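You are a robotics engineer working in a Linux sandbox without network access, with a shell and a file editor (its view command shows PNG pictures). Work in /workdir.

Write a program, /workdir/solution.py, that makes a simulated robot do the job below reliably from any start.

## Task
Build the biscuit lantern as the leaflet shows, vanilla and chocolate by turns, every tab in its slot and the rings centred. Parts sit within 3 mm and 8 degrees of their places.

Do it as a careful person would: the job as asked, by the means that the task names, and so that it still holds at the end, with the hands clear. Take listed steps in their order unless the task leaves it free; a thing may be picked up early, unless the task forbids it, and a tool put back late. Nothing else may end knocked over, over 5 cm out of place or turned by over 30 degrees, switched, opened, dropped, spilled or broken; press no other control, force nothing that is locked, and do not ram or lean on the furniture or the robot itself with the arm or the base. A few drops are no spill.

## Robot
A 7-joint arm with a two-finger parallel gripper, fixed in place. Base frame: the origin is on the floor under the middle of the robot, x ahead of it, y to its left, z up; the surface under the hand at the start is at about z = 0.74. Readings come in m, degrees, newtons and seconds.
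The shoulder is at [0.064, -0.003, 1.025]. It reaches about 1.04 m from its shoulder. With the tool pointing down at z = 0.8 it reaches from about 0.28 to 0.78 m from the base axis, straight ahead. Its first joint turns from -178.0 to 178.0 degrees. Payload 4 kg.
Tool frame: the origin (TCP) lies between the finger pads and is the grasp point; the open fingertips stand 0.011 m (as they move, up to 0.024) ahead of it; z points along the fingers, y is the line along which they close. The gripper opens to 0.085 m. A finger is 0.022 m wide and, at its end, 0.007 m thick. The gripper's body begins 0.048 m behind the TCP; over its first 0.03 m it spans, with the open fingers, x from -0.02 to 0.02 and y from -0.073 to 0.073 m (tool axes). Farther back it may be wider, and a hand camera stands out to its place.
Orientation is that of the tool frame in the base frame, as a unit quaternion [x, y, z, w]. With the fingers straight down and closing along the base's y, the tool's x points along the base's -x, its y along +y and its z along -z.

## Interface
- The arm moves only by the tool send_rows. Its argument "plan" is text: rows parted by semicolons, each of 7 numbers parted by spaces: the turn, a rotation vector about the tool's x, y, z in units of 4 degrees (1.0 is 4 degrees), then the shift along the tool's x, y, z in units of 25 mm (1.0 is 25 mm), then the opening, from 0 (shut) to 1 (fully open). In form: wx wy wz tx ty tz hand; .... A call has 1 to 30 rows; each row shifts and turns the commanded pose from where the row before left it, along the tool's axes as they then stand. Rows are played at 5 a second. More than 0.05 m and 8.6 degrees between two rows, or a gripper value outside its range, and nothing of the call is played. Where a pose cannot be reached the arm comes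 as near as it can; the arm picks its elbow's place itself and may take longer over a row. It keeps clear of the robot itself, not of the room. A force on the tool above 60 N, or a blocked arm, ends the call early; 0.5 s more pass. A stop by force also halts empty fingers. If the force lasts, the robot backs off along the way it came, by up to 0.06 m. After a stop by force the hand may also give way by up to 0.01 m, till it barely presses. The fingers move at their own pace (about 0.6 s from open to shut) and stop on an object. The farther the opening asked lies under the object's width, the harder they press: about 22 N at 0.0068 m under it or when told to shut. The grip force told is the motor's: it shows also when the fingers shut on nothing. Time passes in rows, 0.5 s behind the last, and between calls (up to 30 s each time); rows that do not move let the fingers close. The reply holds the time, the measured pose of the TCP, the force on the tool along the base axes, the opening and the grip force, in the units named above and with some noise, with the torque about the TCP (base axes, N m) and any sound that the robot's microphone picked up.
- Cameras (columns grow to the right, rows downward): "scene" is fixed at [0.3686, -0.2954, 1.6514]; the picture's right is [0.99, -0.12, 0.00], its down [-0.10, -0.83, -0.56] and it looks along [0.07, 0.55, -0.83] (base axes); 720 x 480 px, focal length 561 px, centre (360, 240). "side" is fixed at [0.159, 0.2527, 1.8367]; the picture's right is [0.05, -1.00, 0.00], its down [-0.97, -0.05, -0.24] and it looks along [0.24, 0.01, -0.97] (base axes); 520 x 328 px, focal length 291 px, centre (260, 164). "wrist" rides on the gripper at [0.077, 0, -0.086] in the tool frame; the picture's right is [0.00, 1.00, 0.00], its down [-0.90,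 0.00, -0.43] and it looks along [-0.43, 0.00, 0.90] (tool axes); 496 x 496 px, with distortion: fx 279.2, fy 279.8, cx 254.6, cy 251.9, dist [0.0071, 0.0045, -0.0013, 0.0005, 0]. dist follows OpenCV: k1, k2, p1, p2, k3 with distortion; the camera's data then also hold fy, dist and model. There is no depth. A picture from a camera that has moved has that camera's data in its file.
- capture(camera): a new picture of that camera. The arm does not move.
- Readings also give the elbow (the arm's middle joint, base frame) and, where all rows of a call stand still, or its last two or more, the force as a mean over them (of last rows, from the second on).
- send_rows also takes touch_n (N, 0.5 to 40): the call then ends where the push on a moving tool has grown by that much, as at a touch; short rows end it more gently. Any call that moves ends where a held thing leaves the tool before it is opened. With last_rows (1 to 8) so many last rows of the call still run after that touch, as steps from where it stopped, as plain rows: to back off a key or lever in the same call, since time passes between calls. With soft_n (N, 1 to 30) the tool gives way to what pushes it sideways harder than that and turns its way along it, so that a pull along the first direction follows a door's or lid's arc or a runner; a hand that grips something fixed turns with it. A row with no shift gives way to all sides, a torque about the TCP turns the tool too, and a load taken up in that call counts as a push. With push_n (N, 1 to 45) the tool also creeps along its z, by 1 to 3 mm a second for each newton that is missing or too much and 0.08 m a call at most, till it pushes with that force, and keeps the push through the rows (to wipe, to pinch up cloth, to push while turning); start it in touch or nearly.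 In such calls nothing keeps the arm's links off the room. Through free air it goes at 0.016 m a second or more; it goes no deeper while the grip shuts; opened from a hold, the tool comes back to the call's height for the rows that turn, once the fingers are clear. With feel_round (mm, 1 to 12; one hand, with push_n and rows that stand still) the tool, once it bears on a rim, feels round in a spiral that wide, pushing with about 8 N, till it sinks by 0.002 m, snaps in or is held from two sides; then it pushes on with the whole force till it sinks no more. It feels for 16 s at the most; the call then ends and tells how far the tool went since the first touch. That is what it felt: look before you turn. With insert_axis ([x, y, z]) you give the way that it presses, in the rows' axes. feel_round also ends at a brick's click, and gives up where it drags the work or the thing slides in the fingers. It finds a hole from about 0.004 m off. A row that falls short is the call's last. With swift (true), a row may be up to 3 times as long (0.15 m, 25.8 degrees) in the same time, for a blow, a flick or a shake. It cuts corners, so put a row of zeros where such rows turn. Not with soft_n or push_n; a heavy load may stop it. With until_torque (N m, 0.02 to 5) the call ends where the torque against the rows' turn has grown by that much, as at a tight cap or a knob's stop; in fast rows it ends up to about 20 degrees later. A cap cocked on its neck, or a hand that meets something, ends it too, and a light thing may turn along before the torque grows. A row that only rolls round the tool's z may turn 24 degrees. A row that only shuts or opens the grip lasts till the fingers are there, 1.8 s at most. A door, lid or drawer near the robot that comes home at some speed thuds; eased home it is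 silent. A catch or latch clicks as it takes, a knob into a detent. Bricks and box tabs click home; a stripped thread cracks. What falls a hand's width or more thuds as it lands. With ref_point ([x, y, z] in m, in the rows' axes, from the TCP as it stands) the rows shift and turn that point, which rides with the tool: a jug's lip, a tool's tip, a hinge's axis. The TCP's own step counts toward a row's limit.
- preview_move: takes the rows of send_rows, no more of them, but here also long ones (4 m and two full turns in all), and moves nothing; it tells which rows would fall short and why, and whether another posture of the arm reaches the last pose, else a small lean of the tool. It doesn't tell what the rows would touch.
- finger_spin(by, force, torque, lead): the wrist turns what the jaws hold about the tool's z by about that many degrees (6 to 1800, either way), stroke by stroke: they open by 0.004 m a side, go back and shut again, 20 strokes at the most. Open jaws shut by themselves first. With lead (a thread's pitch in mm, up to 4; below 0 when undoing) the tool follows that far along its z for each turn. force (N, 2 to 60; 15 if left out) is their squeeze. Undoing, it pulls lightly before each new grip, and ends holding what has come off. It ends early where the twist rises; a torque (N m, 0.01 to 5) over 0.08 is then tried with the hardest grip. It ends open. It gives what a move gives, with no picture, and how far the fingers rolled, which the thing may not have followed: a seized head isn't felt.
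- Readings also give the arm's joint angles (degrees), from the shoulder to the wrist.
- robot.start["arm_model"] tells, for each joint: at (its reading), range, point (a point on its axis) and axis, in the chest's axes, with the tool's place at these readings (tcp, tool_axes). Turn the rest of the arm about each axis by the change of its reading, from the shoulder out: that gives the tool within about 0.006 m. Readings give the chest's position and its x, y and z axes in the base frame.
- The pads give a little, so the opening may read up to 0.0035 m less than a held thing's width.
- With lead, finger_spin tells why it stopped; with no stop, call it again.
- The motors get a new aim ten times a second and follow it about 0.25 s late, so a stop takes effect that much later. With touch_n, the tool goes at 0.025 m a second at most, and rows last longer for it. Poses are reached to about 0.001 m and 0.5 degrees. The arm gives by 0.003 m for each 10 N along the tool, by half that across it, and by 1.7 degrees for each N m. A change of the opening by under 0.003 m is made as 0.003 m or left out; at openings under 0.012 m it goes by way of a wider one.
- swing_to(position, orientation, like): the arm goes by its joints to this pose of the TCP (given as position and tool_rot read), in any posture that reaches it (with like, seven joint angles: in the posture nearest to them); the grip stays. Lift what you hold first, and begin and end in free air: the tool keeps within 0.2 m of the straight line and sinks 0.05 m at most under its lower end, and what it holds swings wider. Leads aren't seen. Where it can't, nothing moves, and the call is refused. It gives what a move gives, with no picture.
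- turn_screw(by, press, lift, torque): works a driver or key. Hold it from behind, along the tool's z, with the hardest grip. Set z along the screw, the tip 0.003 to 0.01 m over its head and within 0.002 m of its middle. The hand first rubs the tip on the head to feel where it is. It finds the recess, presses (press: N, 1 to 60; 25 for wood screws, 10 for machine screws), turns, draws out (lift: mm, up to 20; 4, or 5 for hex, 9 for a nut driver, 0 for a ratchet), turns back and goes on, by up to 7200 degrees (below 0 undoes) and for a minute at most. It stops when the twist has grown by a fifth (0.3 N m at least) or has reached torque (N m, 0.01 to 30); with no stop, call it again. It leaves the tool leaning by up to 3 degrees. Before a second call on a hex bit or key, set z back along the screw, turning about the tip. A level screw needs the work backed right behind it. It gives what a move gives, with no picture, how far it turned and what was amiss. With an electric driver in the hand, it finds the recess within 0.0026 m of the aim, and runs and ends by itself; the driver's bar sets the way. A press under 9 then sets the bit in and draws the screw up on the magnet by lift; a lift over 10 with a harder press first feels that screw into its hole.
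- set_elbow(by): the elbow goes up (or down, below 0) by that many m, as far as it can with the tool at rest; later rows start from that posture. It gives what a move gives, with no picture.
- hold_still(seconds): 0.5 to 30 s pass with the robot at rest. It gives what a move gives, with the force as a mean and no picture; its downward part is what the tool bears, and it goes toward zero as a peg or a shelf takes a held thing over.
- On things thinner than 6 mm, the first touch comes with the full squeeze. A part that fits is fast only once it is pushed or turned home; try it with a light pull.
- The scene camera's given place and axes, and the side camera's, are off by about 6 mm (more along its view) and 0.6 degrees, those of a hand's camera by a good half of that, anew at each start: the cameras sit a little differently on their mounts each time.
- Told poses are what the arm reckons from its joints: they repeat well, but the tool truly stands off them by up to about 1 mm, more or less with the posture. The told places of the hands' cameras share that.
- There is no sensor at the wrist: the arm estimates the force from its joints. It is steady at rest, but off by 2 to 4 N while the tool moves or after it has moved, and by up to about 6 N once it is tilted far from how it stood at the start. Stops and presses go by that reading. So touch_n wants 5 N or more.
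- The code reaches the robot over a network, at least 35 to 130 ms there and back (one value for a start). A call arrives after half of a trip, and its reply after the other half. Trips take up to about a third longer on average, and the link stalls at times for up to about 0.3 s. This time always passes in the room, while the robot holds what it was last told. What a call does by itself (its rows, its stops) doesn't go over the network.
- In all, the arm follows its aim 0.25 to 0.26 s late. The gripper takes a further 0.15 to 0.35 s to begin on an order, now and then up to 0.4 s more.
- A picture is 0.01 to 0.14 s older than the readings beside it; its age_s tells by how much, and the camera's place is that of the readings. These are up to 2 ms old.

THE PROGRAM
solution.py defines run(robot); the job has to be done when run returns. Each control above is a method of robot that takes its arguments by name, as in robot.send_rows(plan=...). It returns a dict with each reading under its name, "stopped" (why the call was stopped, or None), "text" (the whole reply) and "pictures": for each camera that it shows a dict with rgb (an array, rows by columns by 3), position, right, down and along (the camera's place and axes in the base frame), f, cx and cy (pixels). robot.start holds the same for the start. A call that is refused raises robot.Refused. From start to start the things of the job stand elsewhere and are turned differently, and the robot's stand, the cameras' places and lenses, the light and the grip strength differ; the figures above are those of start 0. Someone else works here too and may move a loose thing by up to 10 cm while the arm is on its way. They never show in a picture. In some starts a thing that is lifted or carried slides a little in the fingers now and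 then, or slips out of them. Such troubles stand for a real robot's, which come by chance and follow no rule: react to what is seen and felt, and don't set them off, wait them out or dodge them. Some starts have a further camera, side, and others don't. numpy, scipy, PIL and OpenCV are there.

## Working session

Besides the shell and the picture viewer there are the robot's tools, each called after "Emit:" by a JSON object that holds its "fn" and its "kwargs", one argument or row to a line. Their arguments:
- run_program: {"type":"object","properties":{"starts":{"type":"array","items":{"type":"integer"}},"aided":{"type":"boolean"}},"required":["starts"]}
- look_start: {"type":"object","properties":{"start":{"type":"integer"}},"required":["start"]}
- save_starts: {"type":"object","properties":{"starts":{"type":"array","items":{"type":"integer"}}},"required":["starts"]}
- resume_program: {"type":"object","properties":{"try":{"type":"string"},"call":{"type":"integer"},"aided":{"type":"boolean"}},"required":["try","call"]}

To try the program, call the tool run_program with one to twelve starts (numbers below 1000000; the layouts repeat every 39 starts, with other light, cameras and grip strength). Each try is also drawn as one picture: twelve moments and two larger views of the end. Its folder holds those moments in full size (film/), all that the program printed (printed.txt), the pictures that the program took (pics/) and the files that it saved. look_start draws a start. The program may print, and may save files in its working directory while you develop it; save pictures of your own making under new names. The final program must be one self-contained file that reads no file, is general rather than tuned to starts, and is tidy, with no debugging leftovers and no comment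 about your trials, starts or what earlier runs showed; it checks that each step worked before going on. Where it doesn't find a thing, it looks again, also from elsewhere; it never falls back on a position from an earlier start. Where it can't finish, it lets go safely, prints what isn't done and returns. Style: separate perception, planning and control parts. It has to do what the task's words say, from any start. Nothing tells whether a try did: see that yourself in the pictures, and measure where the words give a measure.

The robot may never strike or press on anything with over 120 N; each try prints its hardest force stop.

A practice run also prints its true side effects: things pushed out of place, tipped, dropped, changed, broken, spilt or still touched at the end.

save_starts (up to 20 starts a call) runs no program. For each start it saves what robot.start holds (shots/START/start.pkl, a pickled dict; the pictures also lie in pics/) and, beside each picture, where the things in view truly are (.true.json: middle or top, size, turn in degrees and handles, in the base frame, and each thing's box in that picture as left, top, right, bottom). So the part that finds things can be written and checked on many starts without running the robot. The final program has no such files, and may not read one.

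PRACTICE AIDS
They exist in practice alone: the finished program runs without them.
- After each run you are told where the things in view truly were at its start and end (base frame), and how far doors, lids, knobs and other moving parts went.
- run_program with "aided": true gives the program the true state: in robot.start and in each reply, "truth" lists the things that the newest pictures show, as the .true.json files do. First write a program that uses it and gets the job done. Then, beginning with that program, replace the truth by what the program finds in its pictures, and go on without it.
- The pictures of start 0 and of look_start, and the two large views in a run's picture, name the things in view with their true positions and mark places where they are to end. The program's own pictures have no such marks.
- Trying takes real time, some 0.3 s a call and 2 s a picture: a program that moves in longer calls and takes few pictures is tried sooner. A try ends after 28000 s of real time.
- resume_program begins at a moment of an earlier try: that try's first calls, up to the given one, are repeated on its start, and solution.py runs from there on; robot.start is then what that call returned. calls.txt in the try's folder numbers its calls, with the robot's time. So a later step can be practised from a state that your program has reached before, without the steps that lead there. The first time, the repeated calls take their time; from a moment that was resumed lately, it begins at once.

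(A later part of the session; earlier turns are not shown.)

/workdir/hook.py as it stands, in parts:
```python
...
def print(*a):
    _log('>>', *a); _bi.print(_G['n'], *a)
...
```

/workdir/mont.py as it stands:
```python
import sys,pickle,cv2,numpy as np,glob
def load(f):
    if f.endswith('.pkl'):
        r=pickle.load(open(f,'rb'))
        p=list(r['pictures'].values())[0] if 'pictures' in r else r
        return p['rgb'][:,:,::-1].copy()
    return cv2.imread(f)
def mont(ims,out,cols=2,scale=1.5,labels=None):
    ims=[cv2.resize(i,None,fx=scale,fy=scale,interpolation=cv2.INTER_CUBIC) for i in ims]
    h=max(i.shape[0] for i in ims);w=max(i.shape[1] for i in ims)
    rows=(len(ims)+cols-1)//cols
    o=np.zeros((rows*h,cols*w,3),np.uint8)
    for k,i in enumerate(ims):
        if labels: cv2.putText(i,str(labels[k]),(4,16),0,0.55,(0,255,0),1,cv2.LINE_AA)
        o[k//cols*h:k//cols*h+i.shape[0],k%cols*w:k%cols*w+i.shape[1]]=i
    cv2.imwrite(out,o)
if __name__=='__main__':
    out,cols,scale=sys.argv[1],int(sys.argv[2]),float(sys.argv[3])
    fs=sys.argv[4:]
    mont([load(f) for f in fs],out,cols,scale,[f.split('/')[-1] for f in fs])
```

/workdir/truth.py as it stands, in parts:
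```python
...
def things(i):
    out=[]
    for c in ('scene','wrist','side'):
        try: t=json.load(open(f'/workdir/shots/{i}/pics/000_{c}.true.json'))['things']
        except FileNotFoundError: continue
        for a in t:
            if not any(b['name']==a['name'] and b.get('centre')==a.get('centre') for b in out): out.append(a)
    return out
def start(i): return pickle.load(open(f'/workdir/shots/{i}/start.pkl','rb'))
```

Emit:
{"fn": "run_program", "kwargs": {
  "starts": [2,4],
  "aided": true
}}

```text
start 2: the program ran to its end; ended at 29 s after 20 calls; force stops 0; side effects: none; picture: runs/014_start2/film.png
truly, at the start (base frame, m): vanilla window biscuit middle [0.616, 0.268, 0.799], turned -43.0 degrees; chocolate leaf biscuit middle [0.524, 0.169, 0.775], turned -43.0 degrees; chocolate window biscuit middle [0.572, 0.22, 0.799], turned -43.0 degrees; vanilla leaf biscuit middle [0.483, 0.125, 0.775], turned -43.0 degrees; vanilla window biscuit middle [0.678, 0.21, 0.799], turned -43.0 degrees; chocolate leaf biscuit middle [0.586, 0.111, 0.775], turned -43.0 degrees; chocolate window biscuit middle [0.634, 0.162, 0.799], turned -43.0 degrees; vanilla leaf biscuit middle [0.546, 0.067, 0.775], turned -43.0 degrees; vanilla window biscuit middle [0.741, 0.152, 0.799], turned -43.0 degrees; chocolate leaf biscuit middle [0.649, 0.053, 0.775], turned -43.0 degrees; chocolate window biscuit middle [0.696, 0.105, 0.799], turned -43.0 degrees; vanilla leaf biscuit middle [0.608, 0.009, 0.775], turned -43.0 degrees; battery candle middle [0.39, 0.101, 0.774], turned -71.0 degrees; roof biscuit middle [0.209, 0.404, 0.757], turned 141.0 degrees; largest ring biscuit middle [0.307, 0.535, 0.755], turned -118.0 degrees; large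 ring biscuit middle [0.266, 0.672, 0.755], turned 75.0 degrees
truly, at the end (base frame, m): vanilla window biscuit middle [0.616, 0.268, 0.799], turned -43.0 degrees; chocolate leaf biscuit middle [0.524, 0.169, 0.775], turned -43.0 degrees; chocolate window biscuit middle [0.572, 0.22, 0.799], turned -43.0 degrees; vanilla leaf biscuit middle [0.483, 0.125, 0.775], turned -43.0 degrees; vanilla window biscuit middle [0.678, 0.21, 0.799], turned -43.0 degrees; chocolate leaf biscuit middle [0.586, 0.111, 0.775], turned -43.0 degrees; chocolate window biscuit middle [0.634, 0.162, 0.799], turned -43.0 degrees; vanilla leaf biscuit middle [0.546, 0.067, 0.775], turned -43.0 degrees; vanilla window biscuit middle [0.741, 0.152, 0.799], turned -43.0 degrees; chocolate leaf biscuit middle [0.649, 0.053, 0.775], turned -43.0 degrees; chocolate window biscuit middle [0.696, 0.105, 0.799], turned -43.0 degrees; vanilla leaf biscuit middle [0.608, 0.009, 0.775], turned -43.0 degrees; battery candle middle [0.39, 0.101, 0.774], turned -71.0 degrees; roof biscuit middle [0.209, 0.404, 0.757], turned 141.0 degrees; largest ring biscuit middle [0.307, 0.535, 0.755], turned -118.0 degrees; large ring biscuit middle [0.266, 0.672, 0.755], turned 75.0 degrees
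16 Not done: the arm was stopped on its way. Not in place: all parts.

start 4: the program ran to its end; ended at 719 s after 515 calls; force stops 0; side effects: none; picture: runs/014_start4/film.png
truly, at the start (base frame, m): vanilla window biscuit middle [0.553, -0.083, 0.799], turned -89.0 degrees; chocolate leaf biscuit middle [0.418, -0.086, 0.775], turned -89.0 degrees; chocolate window biscuit middle [0.488, -0.085, 0.799], turned -89.0 degrees; vanilla leaf biscuit middle [0.358, -0.087, 0.775], turned -89.0 degrees; vanilla window biscuit middle [0.555, -0.168, 0.799], turned -89.0 degrees; chocolate leaf biscuit middle [0.42, -0.171, 0.775], turned -89.0 degrees; chocolate window biscuit middle [0.49, -0.17, 0.799], turned -89.0 degrees; vanilla leaf biscuit middle [0.36, -0.172, 0.775], turned -89.0 degrees; vanilla window biscuit middle [0.557, -0.253, 0.799], turned -89.0 degrees; chocolate leaf biscuit middle [0.422, -0.256, 0.775], turned -89.0 degrees; chocolate window biscuit middle [0.492, -0.255, 0.799], turned -89.0 degrees; vanilla leaf biscuit middle [0.362, -0.257, 0.775], turned -89.0 degrees; battery candle middle [0.315, -0.078, 0.774], turned -41.0 degrees; roof biscuit middle [0.367, 0.357, 0.757], turned -92.0 degrees; largest ring biscuit middle [0.537, 0.309, 0.755], turned -7.0 degrees; large ring biscuit middle [0.615, 0.43, 0.755], turned -175.0 degrees
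truly, at the end (base frame, m): vanilla window biscuit middle [0.553, -0.083, 0.799], turned -88.0 degrees; chocolate leaf biscuit middle [0.418, -0.086, 0.775], turned -89.0 degrees; chocolate window biscuit middle [0.488, -0.085, 0.799], turned -89.0 degrees; vanilla leaf biscuit middle [0.358, -0.087, 0.775], turned -89.0 degrees; vanilla window biscuit middle [0.555, -0.168, 0.799], turned -89.0 degrees; chocolate leaf biscuit middle [0.42, -0.171, 0.775], turned -89.0 degrees; chocolate window biscuit middle [0.49, -0.17, 0.799], turned -89.0 degrees; vanilla leaf biscuit middle [0.36, -0.172, 0.775], turned -89.0 degrees; vanilla window biscuit middle [0.557, -0.253, 0.799], turned -89.0 degrees; chocolate leaf biscuit middle [0.422, -0.256, 0.775], turned -89.0 degrees; chocolate window biscuit middle [0.492, -0.255, 0.799], turned -89.0 degrees; vanilla leaf biscuit middle [0.362, -0.257, 0.775], turned -89.0 degrees; battery candle middle [0.315, -0.078, 0.774], turned -41.0 degrees; roof biscuit middle [0.367, 0.358, 0.757], turned -92.0 degrees; largest ring biscuit middle [0.536, 0.309, 0.755], turned -6.0 degrees; large ring biscuit middle [0.614, 0.43, 0.755], turned -175.0 degrees
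```

```bash
cd /workdir; cat runs/014_start2/log.txt | cut -c1-170; tail -8 runs/014_start2/calls.txt;  grep -E "CHOOSE|  W |>>" runs/014_start4/log.txt | cut -c10-70 | sed 's/W [0-9.]* //;s/open //g' | awk '/CHOOSE/{printf "\n%s\n",$0;next}{printf "%s;",$0}' | tr -s ' '
```

```text
  2    0  base True [401.7 337.9 772.3] y105.1 t0.0 [(0.87, 0.97), (0.28, 0.45), (0.23, 0.42)]
 15   24 REFUSED swing_to it found no way there; nothing moved
 15   24  swing False [ 94.4  29.5  -0.6  64.4   0.6  86.3 -90.5] [102.66  29.36   0.    64.66   0.    85.98  90.  ]
 15   24 REFUSED swing_to it found no way there; nothing moved
 15   24  swing False [ 94.4  29.5  -0.6  64.4   0.6  86.3 -90.5] [98.53 29.43  0.   64.53  0.3  86.14 -0.25]
 16   27 REFUSED swing_to it found no way there; nothing moved
 16   27  swing False [ 95.5  29.5  -1.4  64.5   1.   86.1 -45.9] [98.53 29.43  0.   64.53  0.3  86.14 -0.25]
 16   27 >> Not done: the arm was stopped on its way. Not in place: all parts.
 17   29 END real 38 cpu 1
10 19.9 s swing_to
11 20.0 s capture
12 21.9 s swing_to
13 22.0 s capture
14 24.0 s swing_to
15 24.1 s capture
16 27.3 s swing_to
17 28.6 s send_rows

CHOOSE roof [367. 356.8 763.7] y117.5 t0.0 w46 cost 0.6 lean
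 d 2.0: 2.10 f 0.0 | 2.10 f 0.0; d 1.0: 1.50 f 0.1 | 1.50 f 0.1; d 0.5: 0.10 f 0.1 | 0.10 f 0.1; d 0.0: 0.10 f 0.1 | 0.10 f 0.1; d -0.5: -0.20 f 1.1 | -0.20 f 1.0; d -1.0: -0.20 f 0.0 | -0.20 f 0.1; d -1.5: -0.70 f 2.7 | -0.70 f 2.6; d -2.0: -1.00 f 3.3 | -1.00 f 3.3; d -1.0: -1.00 f 0.7 | -1.00 f 1.6; d 0.0: 0.10 f 0.0 | 0.10 f 0.0; d -2.5: -1.00 f 6.4 | -1.00 f 5.6; d -3.0: -1.30 f 9.2 | -1.30 f 9.5; d -2.0: -1.00 f 2.5 | -1.00 f 1.8; d -1.0: -0.70 f 0.8 | -0.70 f 0.9;
CHOOSE vanilla window [552.7 -83.7 761.9] y-88.9 t0.0 w7 cost
 d 2.0: 1.60 f 0.0 | 1.60 f 0.1; d 1.0: 1.60 f 0.0 | 1.60 f 0.2; d 0.5: -0.10 f 0.8 | -0.10 f 1.3; d 0.0: 0.20 f 0.0 | 0.20 f 0.0; d -0.5: -0.10 f 1.9 | -0.10 f 1.8; d -1.0: -0.10 f 5.4 | -0.10 f 5.1; d -1.5: -0.10 f 6.3 | -0.10 f 6.6; d -2.0: -0.10 f 7.1 | -0.10 f 7.4; d -1.0: -0.10 f 1.2 | -0.10 f 1.6; d 0.0: 0.20 f 0.1 | 0.20 f 0.0; d -2.5: -0.60 f 37.3 | -0.90 f 36.4; d -3.0: -0.90 f 37.1 | -0.90 f 36.9; d -2.0: -0.90 f 6.3 | -0.90 f 7.0; d -1.0: -0.60 f 0.0 | -0.60 f 0.1;
CHOOSE chocolate leaf [ 421.1 -256.3 761.8] y-88.9 t0.0 w34 
 d 2.0: 2.10 f 0.0 | 2.10 f 0.1; d 1.0: 0.70 f 0.0 | 0.70 f 0.1; d 0.5: 0.70 f 0.0 | 0.70 f 0.1; d 0.0: -0.10 f 0.3 | -0.10 f 0.1; d -0.5: -0.10 f 0.1 | -0.10 f 0.0; d -1.0: -0.10 f 2.3 | -0.10 f 1.7; d -1.5: -2.10 f 33.3 | 8.30 f 0.1; d -2.0: -1.50 f 0.0 | -1.50 f 0.2; d -1.0: -0.70 f 0.0 | -0.70 f 0.0; d 0.0: 0.40 f 0.0 | 0.40 f 0.1; d -2.5: -2.10 f 2.3 | -2.10 f 2.1; d -3.0: -2.10 f 3.3 | -2.10 f 3.1; d -2.0: -2.10 f 1.2 | -2.10 f 1.3; d -1.0: -1.20 f 0.0 | -1.20 f 0.1;
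CHOOSE large ring [614.1 429.1 760. ] y117.9 t0.0 w70 cost 0.
 d 2.0: 2.35 f 0.1 | 2.35 f 0.0; d 1.0: 1.15 f 0.1 | 1.15 f 0.2; d 0.5: 0.65 f 1.8 | 0.65 f 1.0; d 0.0: 0.65 f 0.5 | 0.65 f 0.3; d -0.5: 0.35 f 2.1 | 0.35 f 2.2; d -1.0: 0.35 f 3.5 | 0.35 f 2.2; d -1.5: -1.65 f 0.1 | -1.65 f 0.0; d -2.0: -1.65 f 0.1 | -1.65 f 0.1; d -1.0: -0.45 f 0.1 | -0.45 f 0.1; d 0.0: 0.35 f 0.1 | 0.35 f 0.0; d -2.5: -2.15 f 1.3 | -2.15 f 1.1; d -3.0: -2.45 f 2.3 | -2.45 f 2.6; d -2.0: -1.65 f 0.1 | -1.65 f 0.1; d -1.0: -0.45 f 0.1 | -0.45 f 0.1;
CHOOSE smallest ring [516.9 395.3 760.6] y-90.5 t0.0 w29 cost
 d 2.0: 2.06 f 0.0 | 2.06 f 0.1; d 1.0: 0.96 f 0.0 | 0.96 f 0.1; d 0.5: 0.96 f 1.9 | 0.96 f 1.9; d 0.0: 0.66 f 3.1 | 0.66 f 3.4; d -0.5: 0.66 f 3.5 | 0.66 f 3.1; d -1.0: 0.66 f 5.0 | 0.66 f 4.5; d -1.5: 0.66 f 6.4 | 0.66 f 7.1; d -2.0: 0.66 f 9.9 | 0.66 f 9.8; d -1.0: 0.66 f 5.1 | 0.66 f 5.1; d 0.0: 0.96 f 1.5 | 0.96 f 0.8; d -2.5: 0.06 f 13.6 | 0.06 f 13.0; d -3.0: 0.06 f 14.1 | 0.06 f 14.4; d -2.0: 0.66 f 11.0 | 0.66 f 10.9; d -1.0: 0.66 f 5.5 | 0.66 f 5.1;
CHOOSE candle [314.7 -78.4 749.3] y108.7 t0.0 w36 cost 2.0 le
 d 2.0: 1.90 f 0.1 | 1.90 f 0.1; d 1.0: 0.70 f 0.1 | 0.70 f 0.1; d 0.5: 0.70 f 0.1 | 0.70 f 0.1; d 0.0: -0.10 f 0.4 | -0.10 f 0.1; d -0.5: -0.10 f 0.0 | -0.10 f 0.1; d -1.0: -0.10 f 2.2 | -0.10 f 2.7; d -1.5: -0.10 f 3.7 | -0.10 f 3.1; d -2.0: -0.10 f 17.1 | -0.10 f 17.2; d -1.0: -0.10 f 2.7 | -0.10 f 1.8; d 0.0: -0.10 f 0.9 | -0.10 f 0.5; d -2.5: -0.10 f 17.5 | -0.10 f 17.2; d -3.0: -0.10 f 17.4 | -0.10 f 17.1; d -2.0: -0.10 f 17.1 | -0.10 f 17.1; d -1.0: -0.10 f 2.3 | -0.10 f 2.5;
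CHOOSE largest ring [536.2 308.3 760.3] y38.2 t0.0 w80 cost 1
 d 2.0: 4.66 f 0.2 | 4.66 f 0.1; d 1.0: 1.56 f 0.2 | 1.56 f 0.1; d 0.5: 0.76 f 0.1 | 0.76 f 0.3; d 0.0: 0.46 f 1.5 | 0.46 f 2.1; d -0.5: 0.46 f 1.5 | 0.46 f 1.7; d -1.0: 0.46 f 3.4 | 0.46 f 4.5; d -1.5: -0.34 f 14.1 | 4.66 f 0.1; d -2.0: -1.24 f 0.0 | -1.24 f 0.0; d -1.0: -0.04 f 0.1 | -0.04 f 0.0; d 0.0: -0.04 f 0.0 | -0.04 f 0.1; d -2.5: -1.74 f 1.7 | -1.74 f 1.6; d -3.0: -2.04 f 3.7 | -2.04 f 3.8; d -2.0: -1.74 f 1.5 | -1.74 f 1.3; d -1.0: -1.24 f 0.1 | -1.24 f 0.0;
CHOOSE finial [ 286.5 -134.9 766.7] y-23.7 t0.0 w7 cost 0.6 
 d 2.0: 2.70 f 0.1 | 2.70 f 0.1; d 1.0: 1.90 f 0.1 | 1.90 f 0.0; d 0.5: -0.10 f 0.1 | -0.10 f 0.0; d 0.0: 0.80 f 0.0 | 0.80 f 0.1; d -0.5: -0.10 f 0.0 | -0.10 f 0.1; d -1.0: -0.60 f 3.9 | -0.60 f 3.7; d -1.5: -0.60 f 18.7 | -0.60 f 18.5; d -2.0: -0.60 f 38.2 | -0.60 f 38.1; d -1.0: -0.60 f 0.2 | -0.60 f 0.3; d 0.0: -0.60 f 0.0 | -0.60 f 0.1; d -2.5: -0.60 f 38.0 | -0.60 f 38.1; d -3.0: -0.60 f 38.2 | -0.60 f 38.2; d -2.0: -0.60 f 38.0 | -0.60 f 38.1; d -1.0: -0.60 f 0.2 | -0.60 f 0.2;
```

```bash
cd /workdir; for r in 4 1; do awk '$1>36 && $1<192' runs/013_start$r/log.txt | grep -E "STEP|shut|held|feel.*left|seated|>>" | sed 's/send_rows.*//' | cut -c10-100 | awk '/STEP/{printf "\n%s: ",$4;next} /held/{printf "H%s d%s T%s|",$2,$10,substr($0,index($0,"T[")+1,17);next} /seated/{printf "S%s ",$(NF>14?4:3);next} {printf "%s|",$0}' | tr -s ' ' | cut -c1-330; done; grep -n "W 45" runs/014_start4/log.txt | head -2;  grep -E "CHOOSE|feel" runs/014_start4/log.txt | cut -c1-40
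```

```text
 shut 36.7|H0.60/0.61 d1.3 T[-0.3 -0.4 -2. ] | feel True left 14.9|H0.60/0.61 d1.1 T[ 0.1 -0. -1.6] | feel False left -0.5| shut 36.7|S0.58/0.54 
vanilla: shut 5.6|H0.89/0.91 d1.0 T[0.3 0.1 0.5] y0 | feel True left 14.1|H0.90/0.92 d0.9 T[ 0. -0.3 -0.1] | feel False left 0.8| shut 5.6|STrue 
vanilla: shut 5.3|H0.88/0.91 d1.1 T[0.4 0.2 0.3] y-0| feel True left 13.6|H0.89/0.91 d1.1 T[0.3 0.2 0.5] y0 | feel False left 0.7| shut 5.3|STrue 
vanilla: shut 5.3|H0.91/0.93 d1.5 T[0.7 0. 0.8] y-0| feel True left 13.9|H0.94/0.94 d1.5 T[0.2 1. 0.4] y-0| feel False left 0.4| shut 4.8|STrue 
chocolate: shut 5.6|H0.65/0.69 d1.3 T[ 0.3 -0. 0.4] | feel True left 13.4|H0.59/0.68 d1.4 T[1. 0.7 0.4] y-0| feel False left 0.6| shut 5.3|Swindow 
chocolate: shut 5.6|H0.65/0.70 d1.3 T[-0.9 -0.2 0.5] | feel True left 13.2|H0.61/0.61 d1.5 T[-0.8 0.7 0.2] | feel False left 1.4| shut 5.3|STrue 
chocolate: shut 5.3|H0.83/0.89 d2.0 T[0.2 0.4 0. ] y-0| feel True left 13.3|H0.78/0.82 d1.0 T[ 0.4 -0.1 0.3] | feel False left 1.1| shut 4.8|STrue 

candle: shut 36.5|H0.61/0.62 d1.0 T[-1.5 -1.4 -1.9] | feel True left 14.7|H0.64/0.64 d0.8 T[-2. -0.7 -1.7] | feel False left -2.2| shut 36.5|S0.58/0.57 
vanilla: shut 4.8|H0.89/0.91 d2.1 T[-0.1 -0.2 1.2] | feel True left 13.8|H0.88/0.91 d2.1 T[-0.3 -0.2 0.5] | feel False left 1.1| shut 4.5|STrue 
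vanilla: shut 5.1|H0.92/0.94 d1.4 T[ 0.3 -0.2 1.3] | feel True left 14.0|H0.91/0.93 d1.4 T[ 0.1 -0.1 1.5] | feel False left 0.5| shut 4.8|STrue 
vanilla: shut 5.1|H0.94/0.92 d1.5 T[-0.3 0.7 1.2] | feel True left 13.9|H0.93/0.91 d1.5 T[-0.9 0.9 1.1] | feel False left 0.1| shut 4.8|STrue 
chocolate: shut 5.1|H0.72/0.77 d1.9 T[0.5 0.2 1.5] y0 | feel True left 13.3|H0.71/0.69 d0.9 T[0.7 0.5 1.7] y-0| feel False left 0.7| shut 4.5|Swindow 
chocolate: shut 5.8|H0.75/0.82 d1.3 T[-0.3 0.6 1.9] | feel True left 13.4|H0.71/0.81 d1.2 T[0.9 0.8 1.6] y0 | feel False left 0.8| shut 5.1|STrue 
chocolate: shut 5.1|H0.85/0.88 d1.3 T[ 0.3 -0.2 1.5] | feel True left 13.5|H0.66/0.76 d1.2 T[ 0.1 -0.6 1.5] | feel False left 0.7| shut 5.1|STrue S0.76/0.75 STrue STrue STrue Swindow STrue STrue 
roof: 
21: 47  131   W 45.8 d 2.0: open 2.10 f 0.0 | open 2.10 f 0.0
22: 50  135   W 45.8 d 1.0: open 1.50 f 0.1 | open 1.50 f 0.1
 36   86 CHOOSE roof [367.  356.8 763.7]
 43  127  feel True [0.1 0.2 0.3 -0.1 0.
 95  188 CHOOSE vanilla window [552.7 -8
103  207  feel True [0.3 -0.1 -0.1 -0.1 
155  269 CHOOSE chocolate leaf [ 421.1 -
163  282  feel True [0.4 0.0 -0.4 -0.1 0
215  341 CHOOSE large ring [614.1 429.1 
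223  356  feel True [-0.5 0.2 -0.4 -0.2 
275  419 CHOOSE smallest ring [516.9 395
282  431  feel True [-0.2 -0.2 0.0 -0.0 
334  493 CHOOSE candle [314.7 -78.4 749.
342  509  feel True [-0.4 0.3 -0.6 -0.2 
394  570 CHOOSE largest ring [536.2 308.
402  584  feel True [0.1 0.1 0.1 -0.0 0.
454  642 CHOOSE finial [ 286.5 -134.9  7
462  654  feel True [-0.2 0.6 -0.1 -0.0 
```

```bash
cd /workdir; export OMP_NUM_THREADS=1; ls runs/013_start2/film; python3 - <<'E'
import cv2,glob
from mont import mont
fs=sorted(glob.glob('runs/013_start2/film/*.png'))
a=cv2.imread(fs[-1]);b=cv2.imread('runs/013_start2/pics/000_scene.png');print(a.shape)
w=sorted(glob.glob('runs/013_start2/pics/*wrist.png'))[-1]
mont([cv2.resize(a,(640,int(640*a.shape[0]/a.shape[1]))),cv2.resize(b,(640,427))],'v/a.png',2,1,None)
E
```

```text
00_0s.png
01_0s.png
02_0s.png
03_0s.png
04_15s.png
05_15s.png
06_20s.png
07_20s.png
08_27s.png
09_27s.png
10_28s.png
11_28s.png
(400, 640, 3)
```

View /workdir/v/a.png

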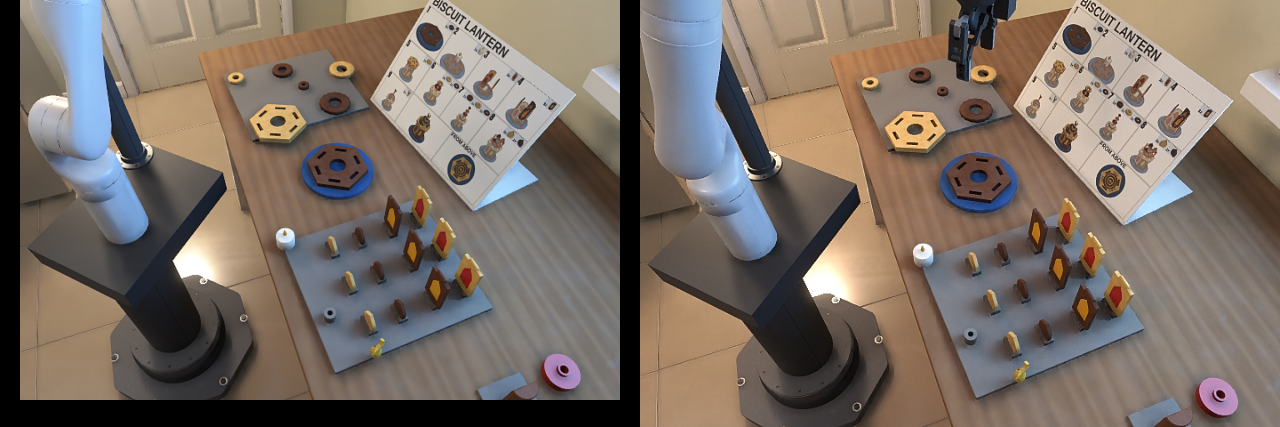

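```bash
cd /workdir; export OMP_NUM_THREADS=1; python3 - <<'E'
import pickle,numpy as np,truth,cv2
from mont import mont
for n in range(39):
    st=pickle.load(open('shots/%d/start.pkl'%n,'rb'));p=st['pictures'];m=st['arm_model']
    sh=np.r_[np.array(m['point'])[0,:2]]+st['chest position'][:2]
    T=truth.things(n);az=[np.degrees(np.arctan2(*(np.array(t['centre'][:2])-sh)[::-1])) for t in T]
    print(n,sh.round(2),'side' in p and np.round(p['side']['position'],2),np.round(p['scene']['position'],2),'az %.0f..%.0f'%(min(az),max(az)),end=' | ' if n%2==0 else '\n')
mont([cv2.imread('shots/%d/pics/000_scene.png'%n)[:,:330] for n in (2,4,11,1,5,6)],'v/a.png',6,.68,None)
E
```

```text
0 [0.06 0.  ] [0.16 0.25 1.84] [ 0.37 -0.3   1.65] az 1..82 | 1 [ 0.06 -0.  ] [0.48 0.02 1.79] [-0.37  0.47  1.54] az 8..79
2 [0.06 0.  ] [ 0.25 -0.06  2.15] [ 0.67 -0.33  1.55] az 1..73 | 3 [0.06 0.  ] [-0.07  0.43  1.82] [-0.72  0.56  1.75] az 3..90
4 [ 0.06 -0.  ] [0.09 0.18 2.14] [-0.01  0.6   1.59] az -40..49 | 5 [0.06 0.  ] [0.72 0.07 1.74] [-0.08  0.52  1.49] az -50..37
6 [0.06 0.  ] [0.42 0.01 1.83] [ 0.7  -0.72  1.58] az 10..88 | 7 [0.06 0.  ] [0.15 0.01 2.15] [-0.67  0.8   1.71] az 10..85
8 [0.06 0.  ] [0.3  0.29 1.85] [ 0.4  -0.3   1.67] az -2..71 | 9 [ 0.06 -0.  ] [0.05 0.1  2.15] [ 0.53 -0.41  1.49] az 2..78
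10 [0.06 0.  ] [ 0.75 -0.26  2.13] [-0.15 -0.64  1.38] az -54..29 | 11 [ 0.06 -0.  ] [-0.25  0.3   2.09] [-0.86  0.53  1.56] az 14..89
12 [0.06 0.  ] [0.06 0.29 1.89] [ 0.73 -0.24  1.51] az 7..90 | 13 [0.06 0.  ] [ 0.57 -0.02  1.85] [0.33 0.86 1.42] az -34..28
14 [ 0.06 -0.  ] [ 0.6  -0.13  1.81] [0.44 0.87 1.47] az -39..48 | 15 [ 0.06 -0.  ] [ 0.6  -0.19  2.15] [ 0.04 -0.69  1.37] az -48..41
16 [0.06 0.  ] [ 0.28 -0.39  1.78] [-0.08  1.1   2.05] az -53..31 | 17 [ 0.06 -0.  ] [0.24 0.22 1.83] [ 0.3  -0.33  1.54] az 9..77
18 [ 0.06 -0.  ] [0.54 0.22 1.81] [0.12 0.74 1.94] az -53..28 | 19 [0.06 0.  ] [ 0.22 -0.37  1.8 ] [-0.02  0.82  1.78] az -60..28
20 [0.06 0.  ] [ 0.4  -0.37  2.17] [0.13 0.65 1.55] az -66..34 | 21 [0.06 0.  ] [0.44 0.06 1.84] [0.06 0.62 1.52] az -57..35
22 [0.06 0.  ] [ 0.62 -0.06  1.82] [-0.04 -0.56  1.52] az -52..28 | 23 [ 0.06 -0.  ] [0.34 0.22 1.83] [ 0.9  -0.5   1.66] az 11..75
24 [ 0.06 -0.  ] [0.24 0.1  1.8 ] [-0.43  0.42  1.53] az 9..82 | 25 [ 0.06 -0.  ] [0.08 0.06 2.2 ] [-0.18  0.96  1.68] az -45..43
26 [0.06 0.  ] [-0.03  0.1   2.19] [ 0.62 -0.4   2.  ] az 9..87 | 27 [0.06 0.  ] [0.18 0.24 1.83] [ 0.9  -0.64  1.6 ] az 0..77
28 [ 0.06 -0.  ] [-0.    0.02  2.15] [-0.21 -1.4   1.76] az -58..42 | 29 [0.06 0.  ] [ 0.49 -0.18  2.2 ] [-0.31  0.46  1.63] az -6..69
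30 [0.06 0.  ] [ 0.2  -0.16  1.77] [-0.12  0.87  1.82] az -42..51 | 31 [0.06 0.  ] [0.31 0.15 1.83] [-0.25  0.59  1.64] az 16..79
32 [ 0.06 -0.  ] [-0.05 -0.1   2.14] [-0.15 -0.95  1.55] az -58..40 | 33 [0.06 0.  ] [0.17 0.2  1.82] [-0.11  0.89  1.82] az -47..58
34 [0.06 0.  ] [ 0.29 -0.01  1.79] [ 0.67 -0.38  1.45] az 4..77 | 35 [ 0.06 -0.  ] [-0.18  0.38  2.12] [-0.47  0.51  1.48] az 11..90
36 [0.06 0.  ] [ 0.45 -0.16  2.23] [ 0.04 -0.45  1.72] az -61..30 | 37 [0.06 0.  ] [0.29 0.2  1.84] [ 0.12 -0.88  1.77] az -41..35
38 [ 0.06 -0.  ] [ 0.06 -0.11  2.14] [ 0.21 -0.55  1.52] az -39..50 | 
```

```bash
cd /workdir && ls && wc -l src/*.py hook.py && cat mk.sh && cat src/g_control.py
```

```text
__pycache__
cal0.pkl
cal8.pkl
dev.py
ed.py
exp1.py
exp2.py
exp3.py
exp4.py
exp5.py
exp6.py
exp7.py
exp8.py
hook.py
kin.py
layouts.json
lib0.py
mk.sh
mont.py
o1.txt
o2.txt
pf.py
pics
rect.pkl
runs
shots
solution.py
src
start0
sv.py
sv11.pkl
sv26.pkl
sv28.pkl
sv29.pkl
sv34.pkl
sv4.pkl
t_a.py
t_cal.py
t_col.py
t_h.py
t_h2.py
t_l.py
t_m.py
t_m2.py
t_p.py
t_r.py
t_ring.py
t_s.py
t_sh2.py
t_shapes.py
truth.py
v
  106 src/a_geometry.py
  161 src/b_solids.py
  196 src/c_parts.py
  238 src/d_vision.py
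  383 src/e_search.py
  286 src/f_planning.py
  106 src/g_control.py
  375 src/h_job.py
  119 hook.py
 1970 total
#!/bin/bash
# ./mk.sh            dev build;  ./mk.sh final;  ./mk.sh 012_start0/state0100.pkl
cd /workdir; cat src/*.py > solution.py
if [ "$1" != final ]; then echo "RESUME = '$1'" >> solution.py; cat hook.py >> solution.py; fi
python3 -m py_compile solution.py
# ======================================================================================================================
# Control
# ======================================================================================================================

class Mishap(Exception):
    """A step did not work; another attempt may."""


class Arm:
    """The robot's controls in terms of poses. `aim` is the commanded pose, from which rows count."""

    ROW_SHIFT = 25 * MM
    ROW_TURN = 4.0
    TOUCH = 6.0

    def __init__(self, robot):
        self.robot = robot
        self.camera = Camera()
        self._read(robot.start)
        self.aim = self.pose
        self.asked = min(self.opening, FULL_OPENING)

    def _read(self, reply):
        self.pose = frame(reply["position"], Rotation.from_quat(reply["tool_rot"]).as_matrix())
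        self.angles = np.array(reply["joint angles"], float)
        self.opening = reply["grip_width"]
        self.squeeze = reply["grasp_force"]
        self.stopped = reply["stopped"]

    def _rows(self, goal, step, turn_step=5.0):
        change = difference(goal, self.aim)
        count = int(max(np.linalg.norm(change[:3]) / step, np.linalg.norm(change[3:]) / turn_step)) + 1
        rows = []
        for _ in range(count):
            back = self.aim[:3, :3].T / count
            rows.append(np.r_[back @ change[3:] / self.ROW_TURN, back @ change[:3] / self.ROW_SHIFT])
            self.aim = nudged(self.aim, change / count)
        return rows

    def _send(self, rows, **options):
        """Plays rows, and tells whether they ran to their end."""
        for first in range(0, len(rows), 30):
            plan = "; ".join(" ".join(f"{value:.5f}" for value in (*row, self.asked / FULL_OPENING))
                             for row in rows[first:first + 30])
            self._read(self.robot.send_rows(plan=plan, **options))
            if self.stopped:
                break
        self._check_aim()
        return not self.stopped

    def _check_aim(self):
        off = difference(self.pose, self.aim)
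        if self.stopped or np.linalg.norm(off[:3]) > 2.5 * MM or np.linalg.norm(off[3:]) > 1.5:
            self.aim = self.pose

    def swing(self, goal, posture):
        """Goes to the goal by the joints. Tells whether it arrived."""
        try:
            self._read(self.robot.swing_to(position=goal[:3, 3].tolist(), like=posture.tolist(),
                                           orientation=Rotation.from_matrix(goal[:3, :3]).as_quat().tolist()))
        except self.robot.Refused:
            return False
        self.aim = goal
        self._check_aim()
        return not self.stopped

    def line(self, goal, step=15 * MM):
        """Goes straight to the goal. Tells whether it arrived."""
        return self._send(self._rows(goal, step) + [np.zeros(6)])

    def feel(self, goal, slow, touch=TOUCH):
        """Goes straight to the goal, slowly over the last stretch, and stops at a touch. Tells whether it arrived."""
        way = difference(goal, self.aim)
        length = np.linalg.norm(way[:3])
        rows = self._rows(nudged(self.aim, way * (1 - slow / length)), 4.5 * MM) if length > slow + 2 * MM else []
        return self._send(rows + self._rows(goal, 1.6 * MM), touch_n=touch)

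    def settle(self, goal, gauge, tolerance, aside):
        """Brings the tool to the goal so that the pose `gauge`, which it has there, is met within the tolerances.

        The motors ignore very small steps, so each correction is made on the way back from a short swerve `aside`.
        """
        held = inverse(goal) @ gauge
        self.line(goal)
        for _ in range(6):
            error = gauge[:3, 3] - (self.pose @ held)[:3, 3]
            if self.stopped or np.linalg.norm(error @ gauge[:3, :2] / tolerance) < 1:
                break
            self.aim = frame(self.aim[:3, 3] + 0.4 * (self.pose[:3, 3] - self.aim[:3, 3]), self.aim[:3, :3])
            target = frame(self.pose[:3, 3] + error, self.aim[:3, :3])
            self._send(self._rows(shift(*aside) @ target, 0.02) + self._rows(target, 0.02) + [np.zeros(6)])
        return not self.stopped

    def grip(self, opening):
        self.asked = opening
        self._send([np.zeros(6)])

    def look(self):
        return View(self.robot.capture(camera="wrist")["pictures"]["wrist"], self.camera, self.pose, self.opening)

    def overviews(self):
        """New pictures from the fixed cameras."""
        names = [name for name in self.robot.start["pictures"] if name != "wrist"]
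        return [View(self.robot.capture(camera=name)["pictures"][name]) for name in names]
```

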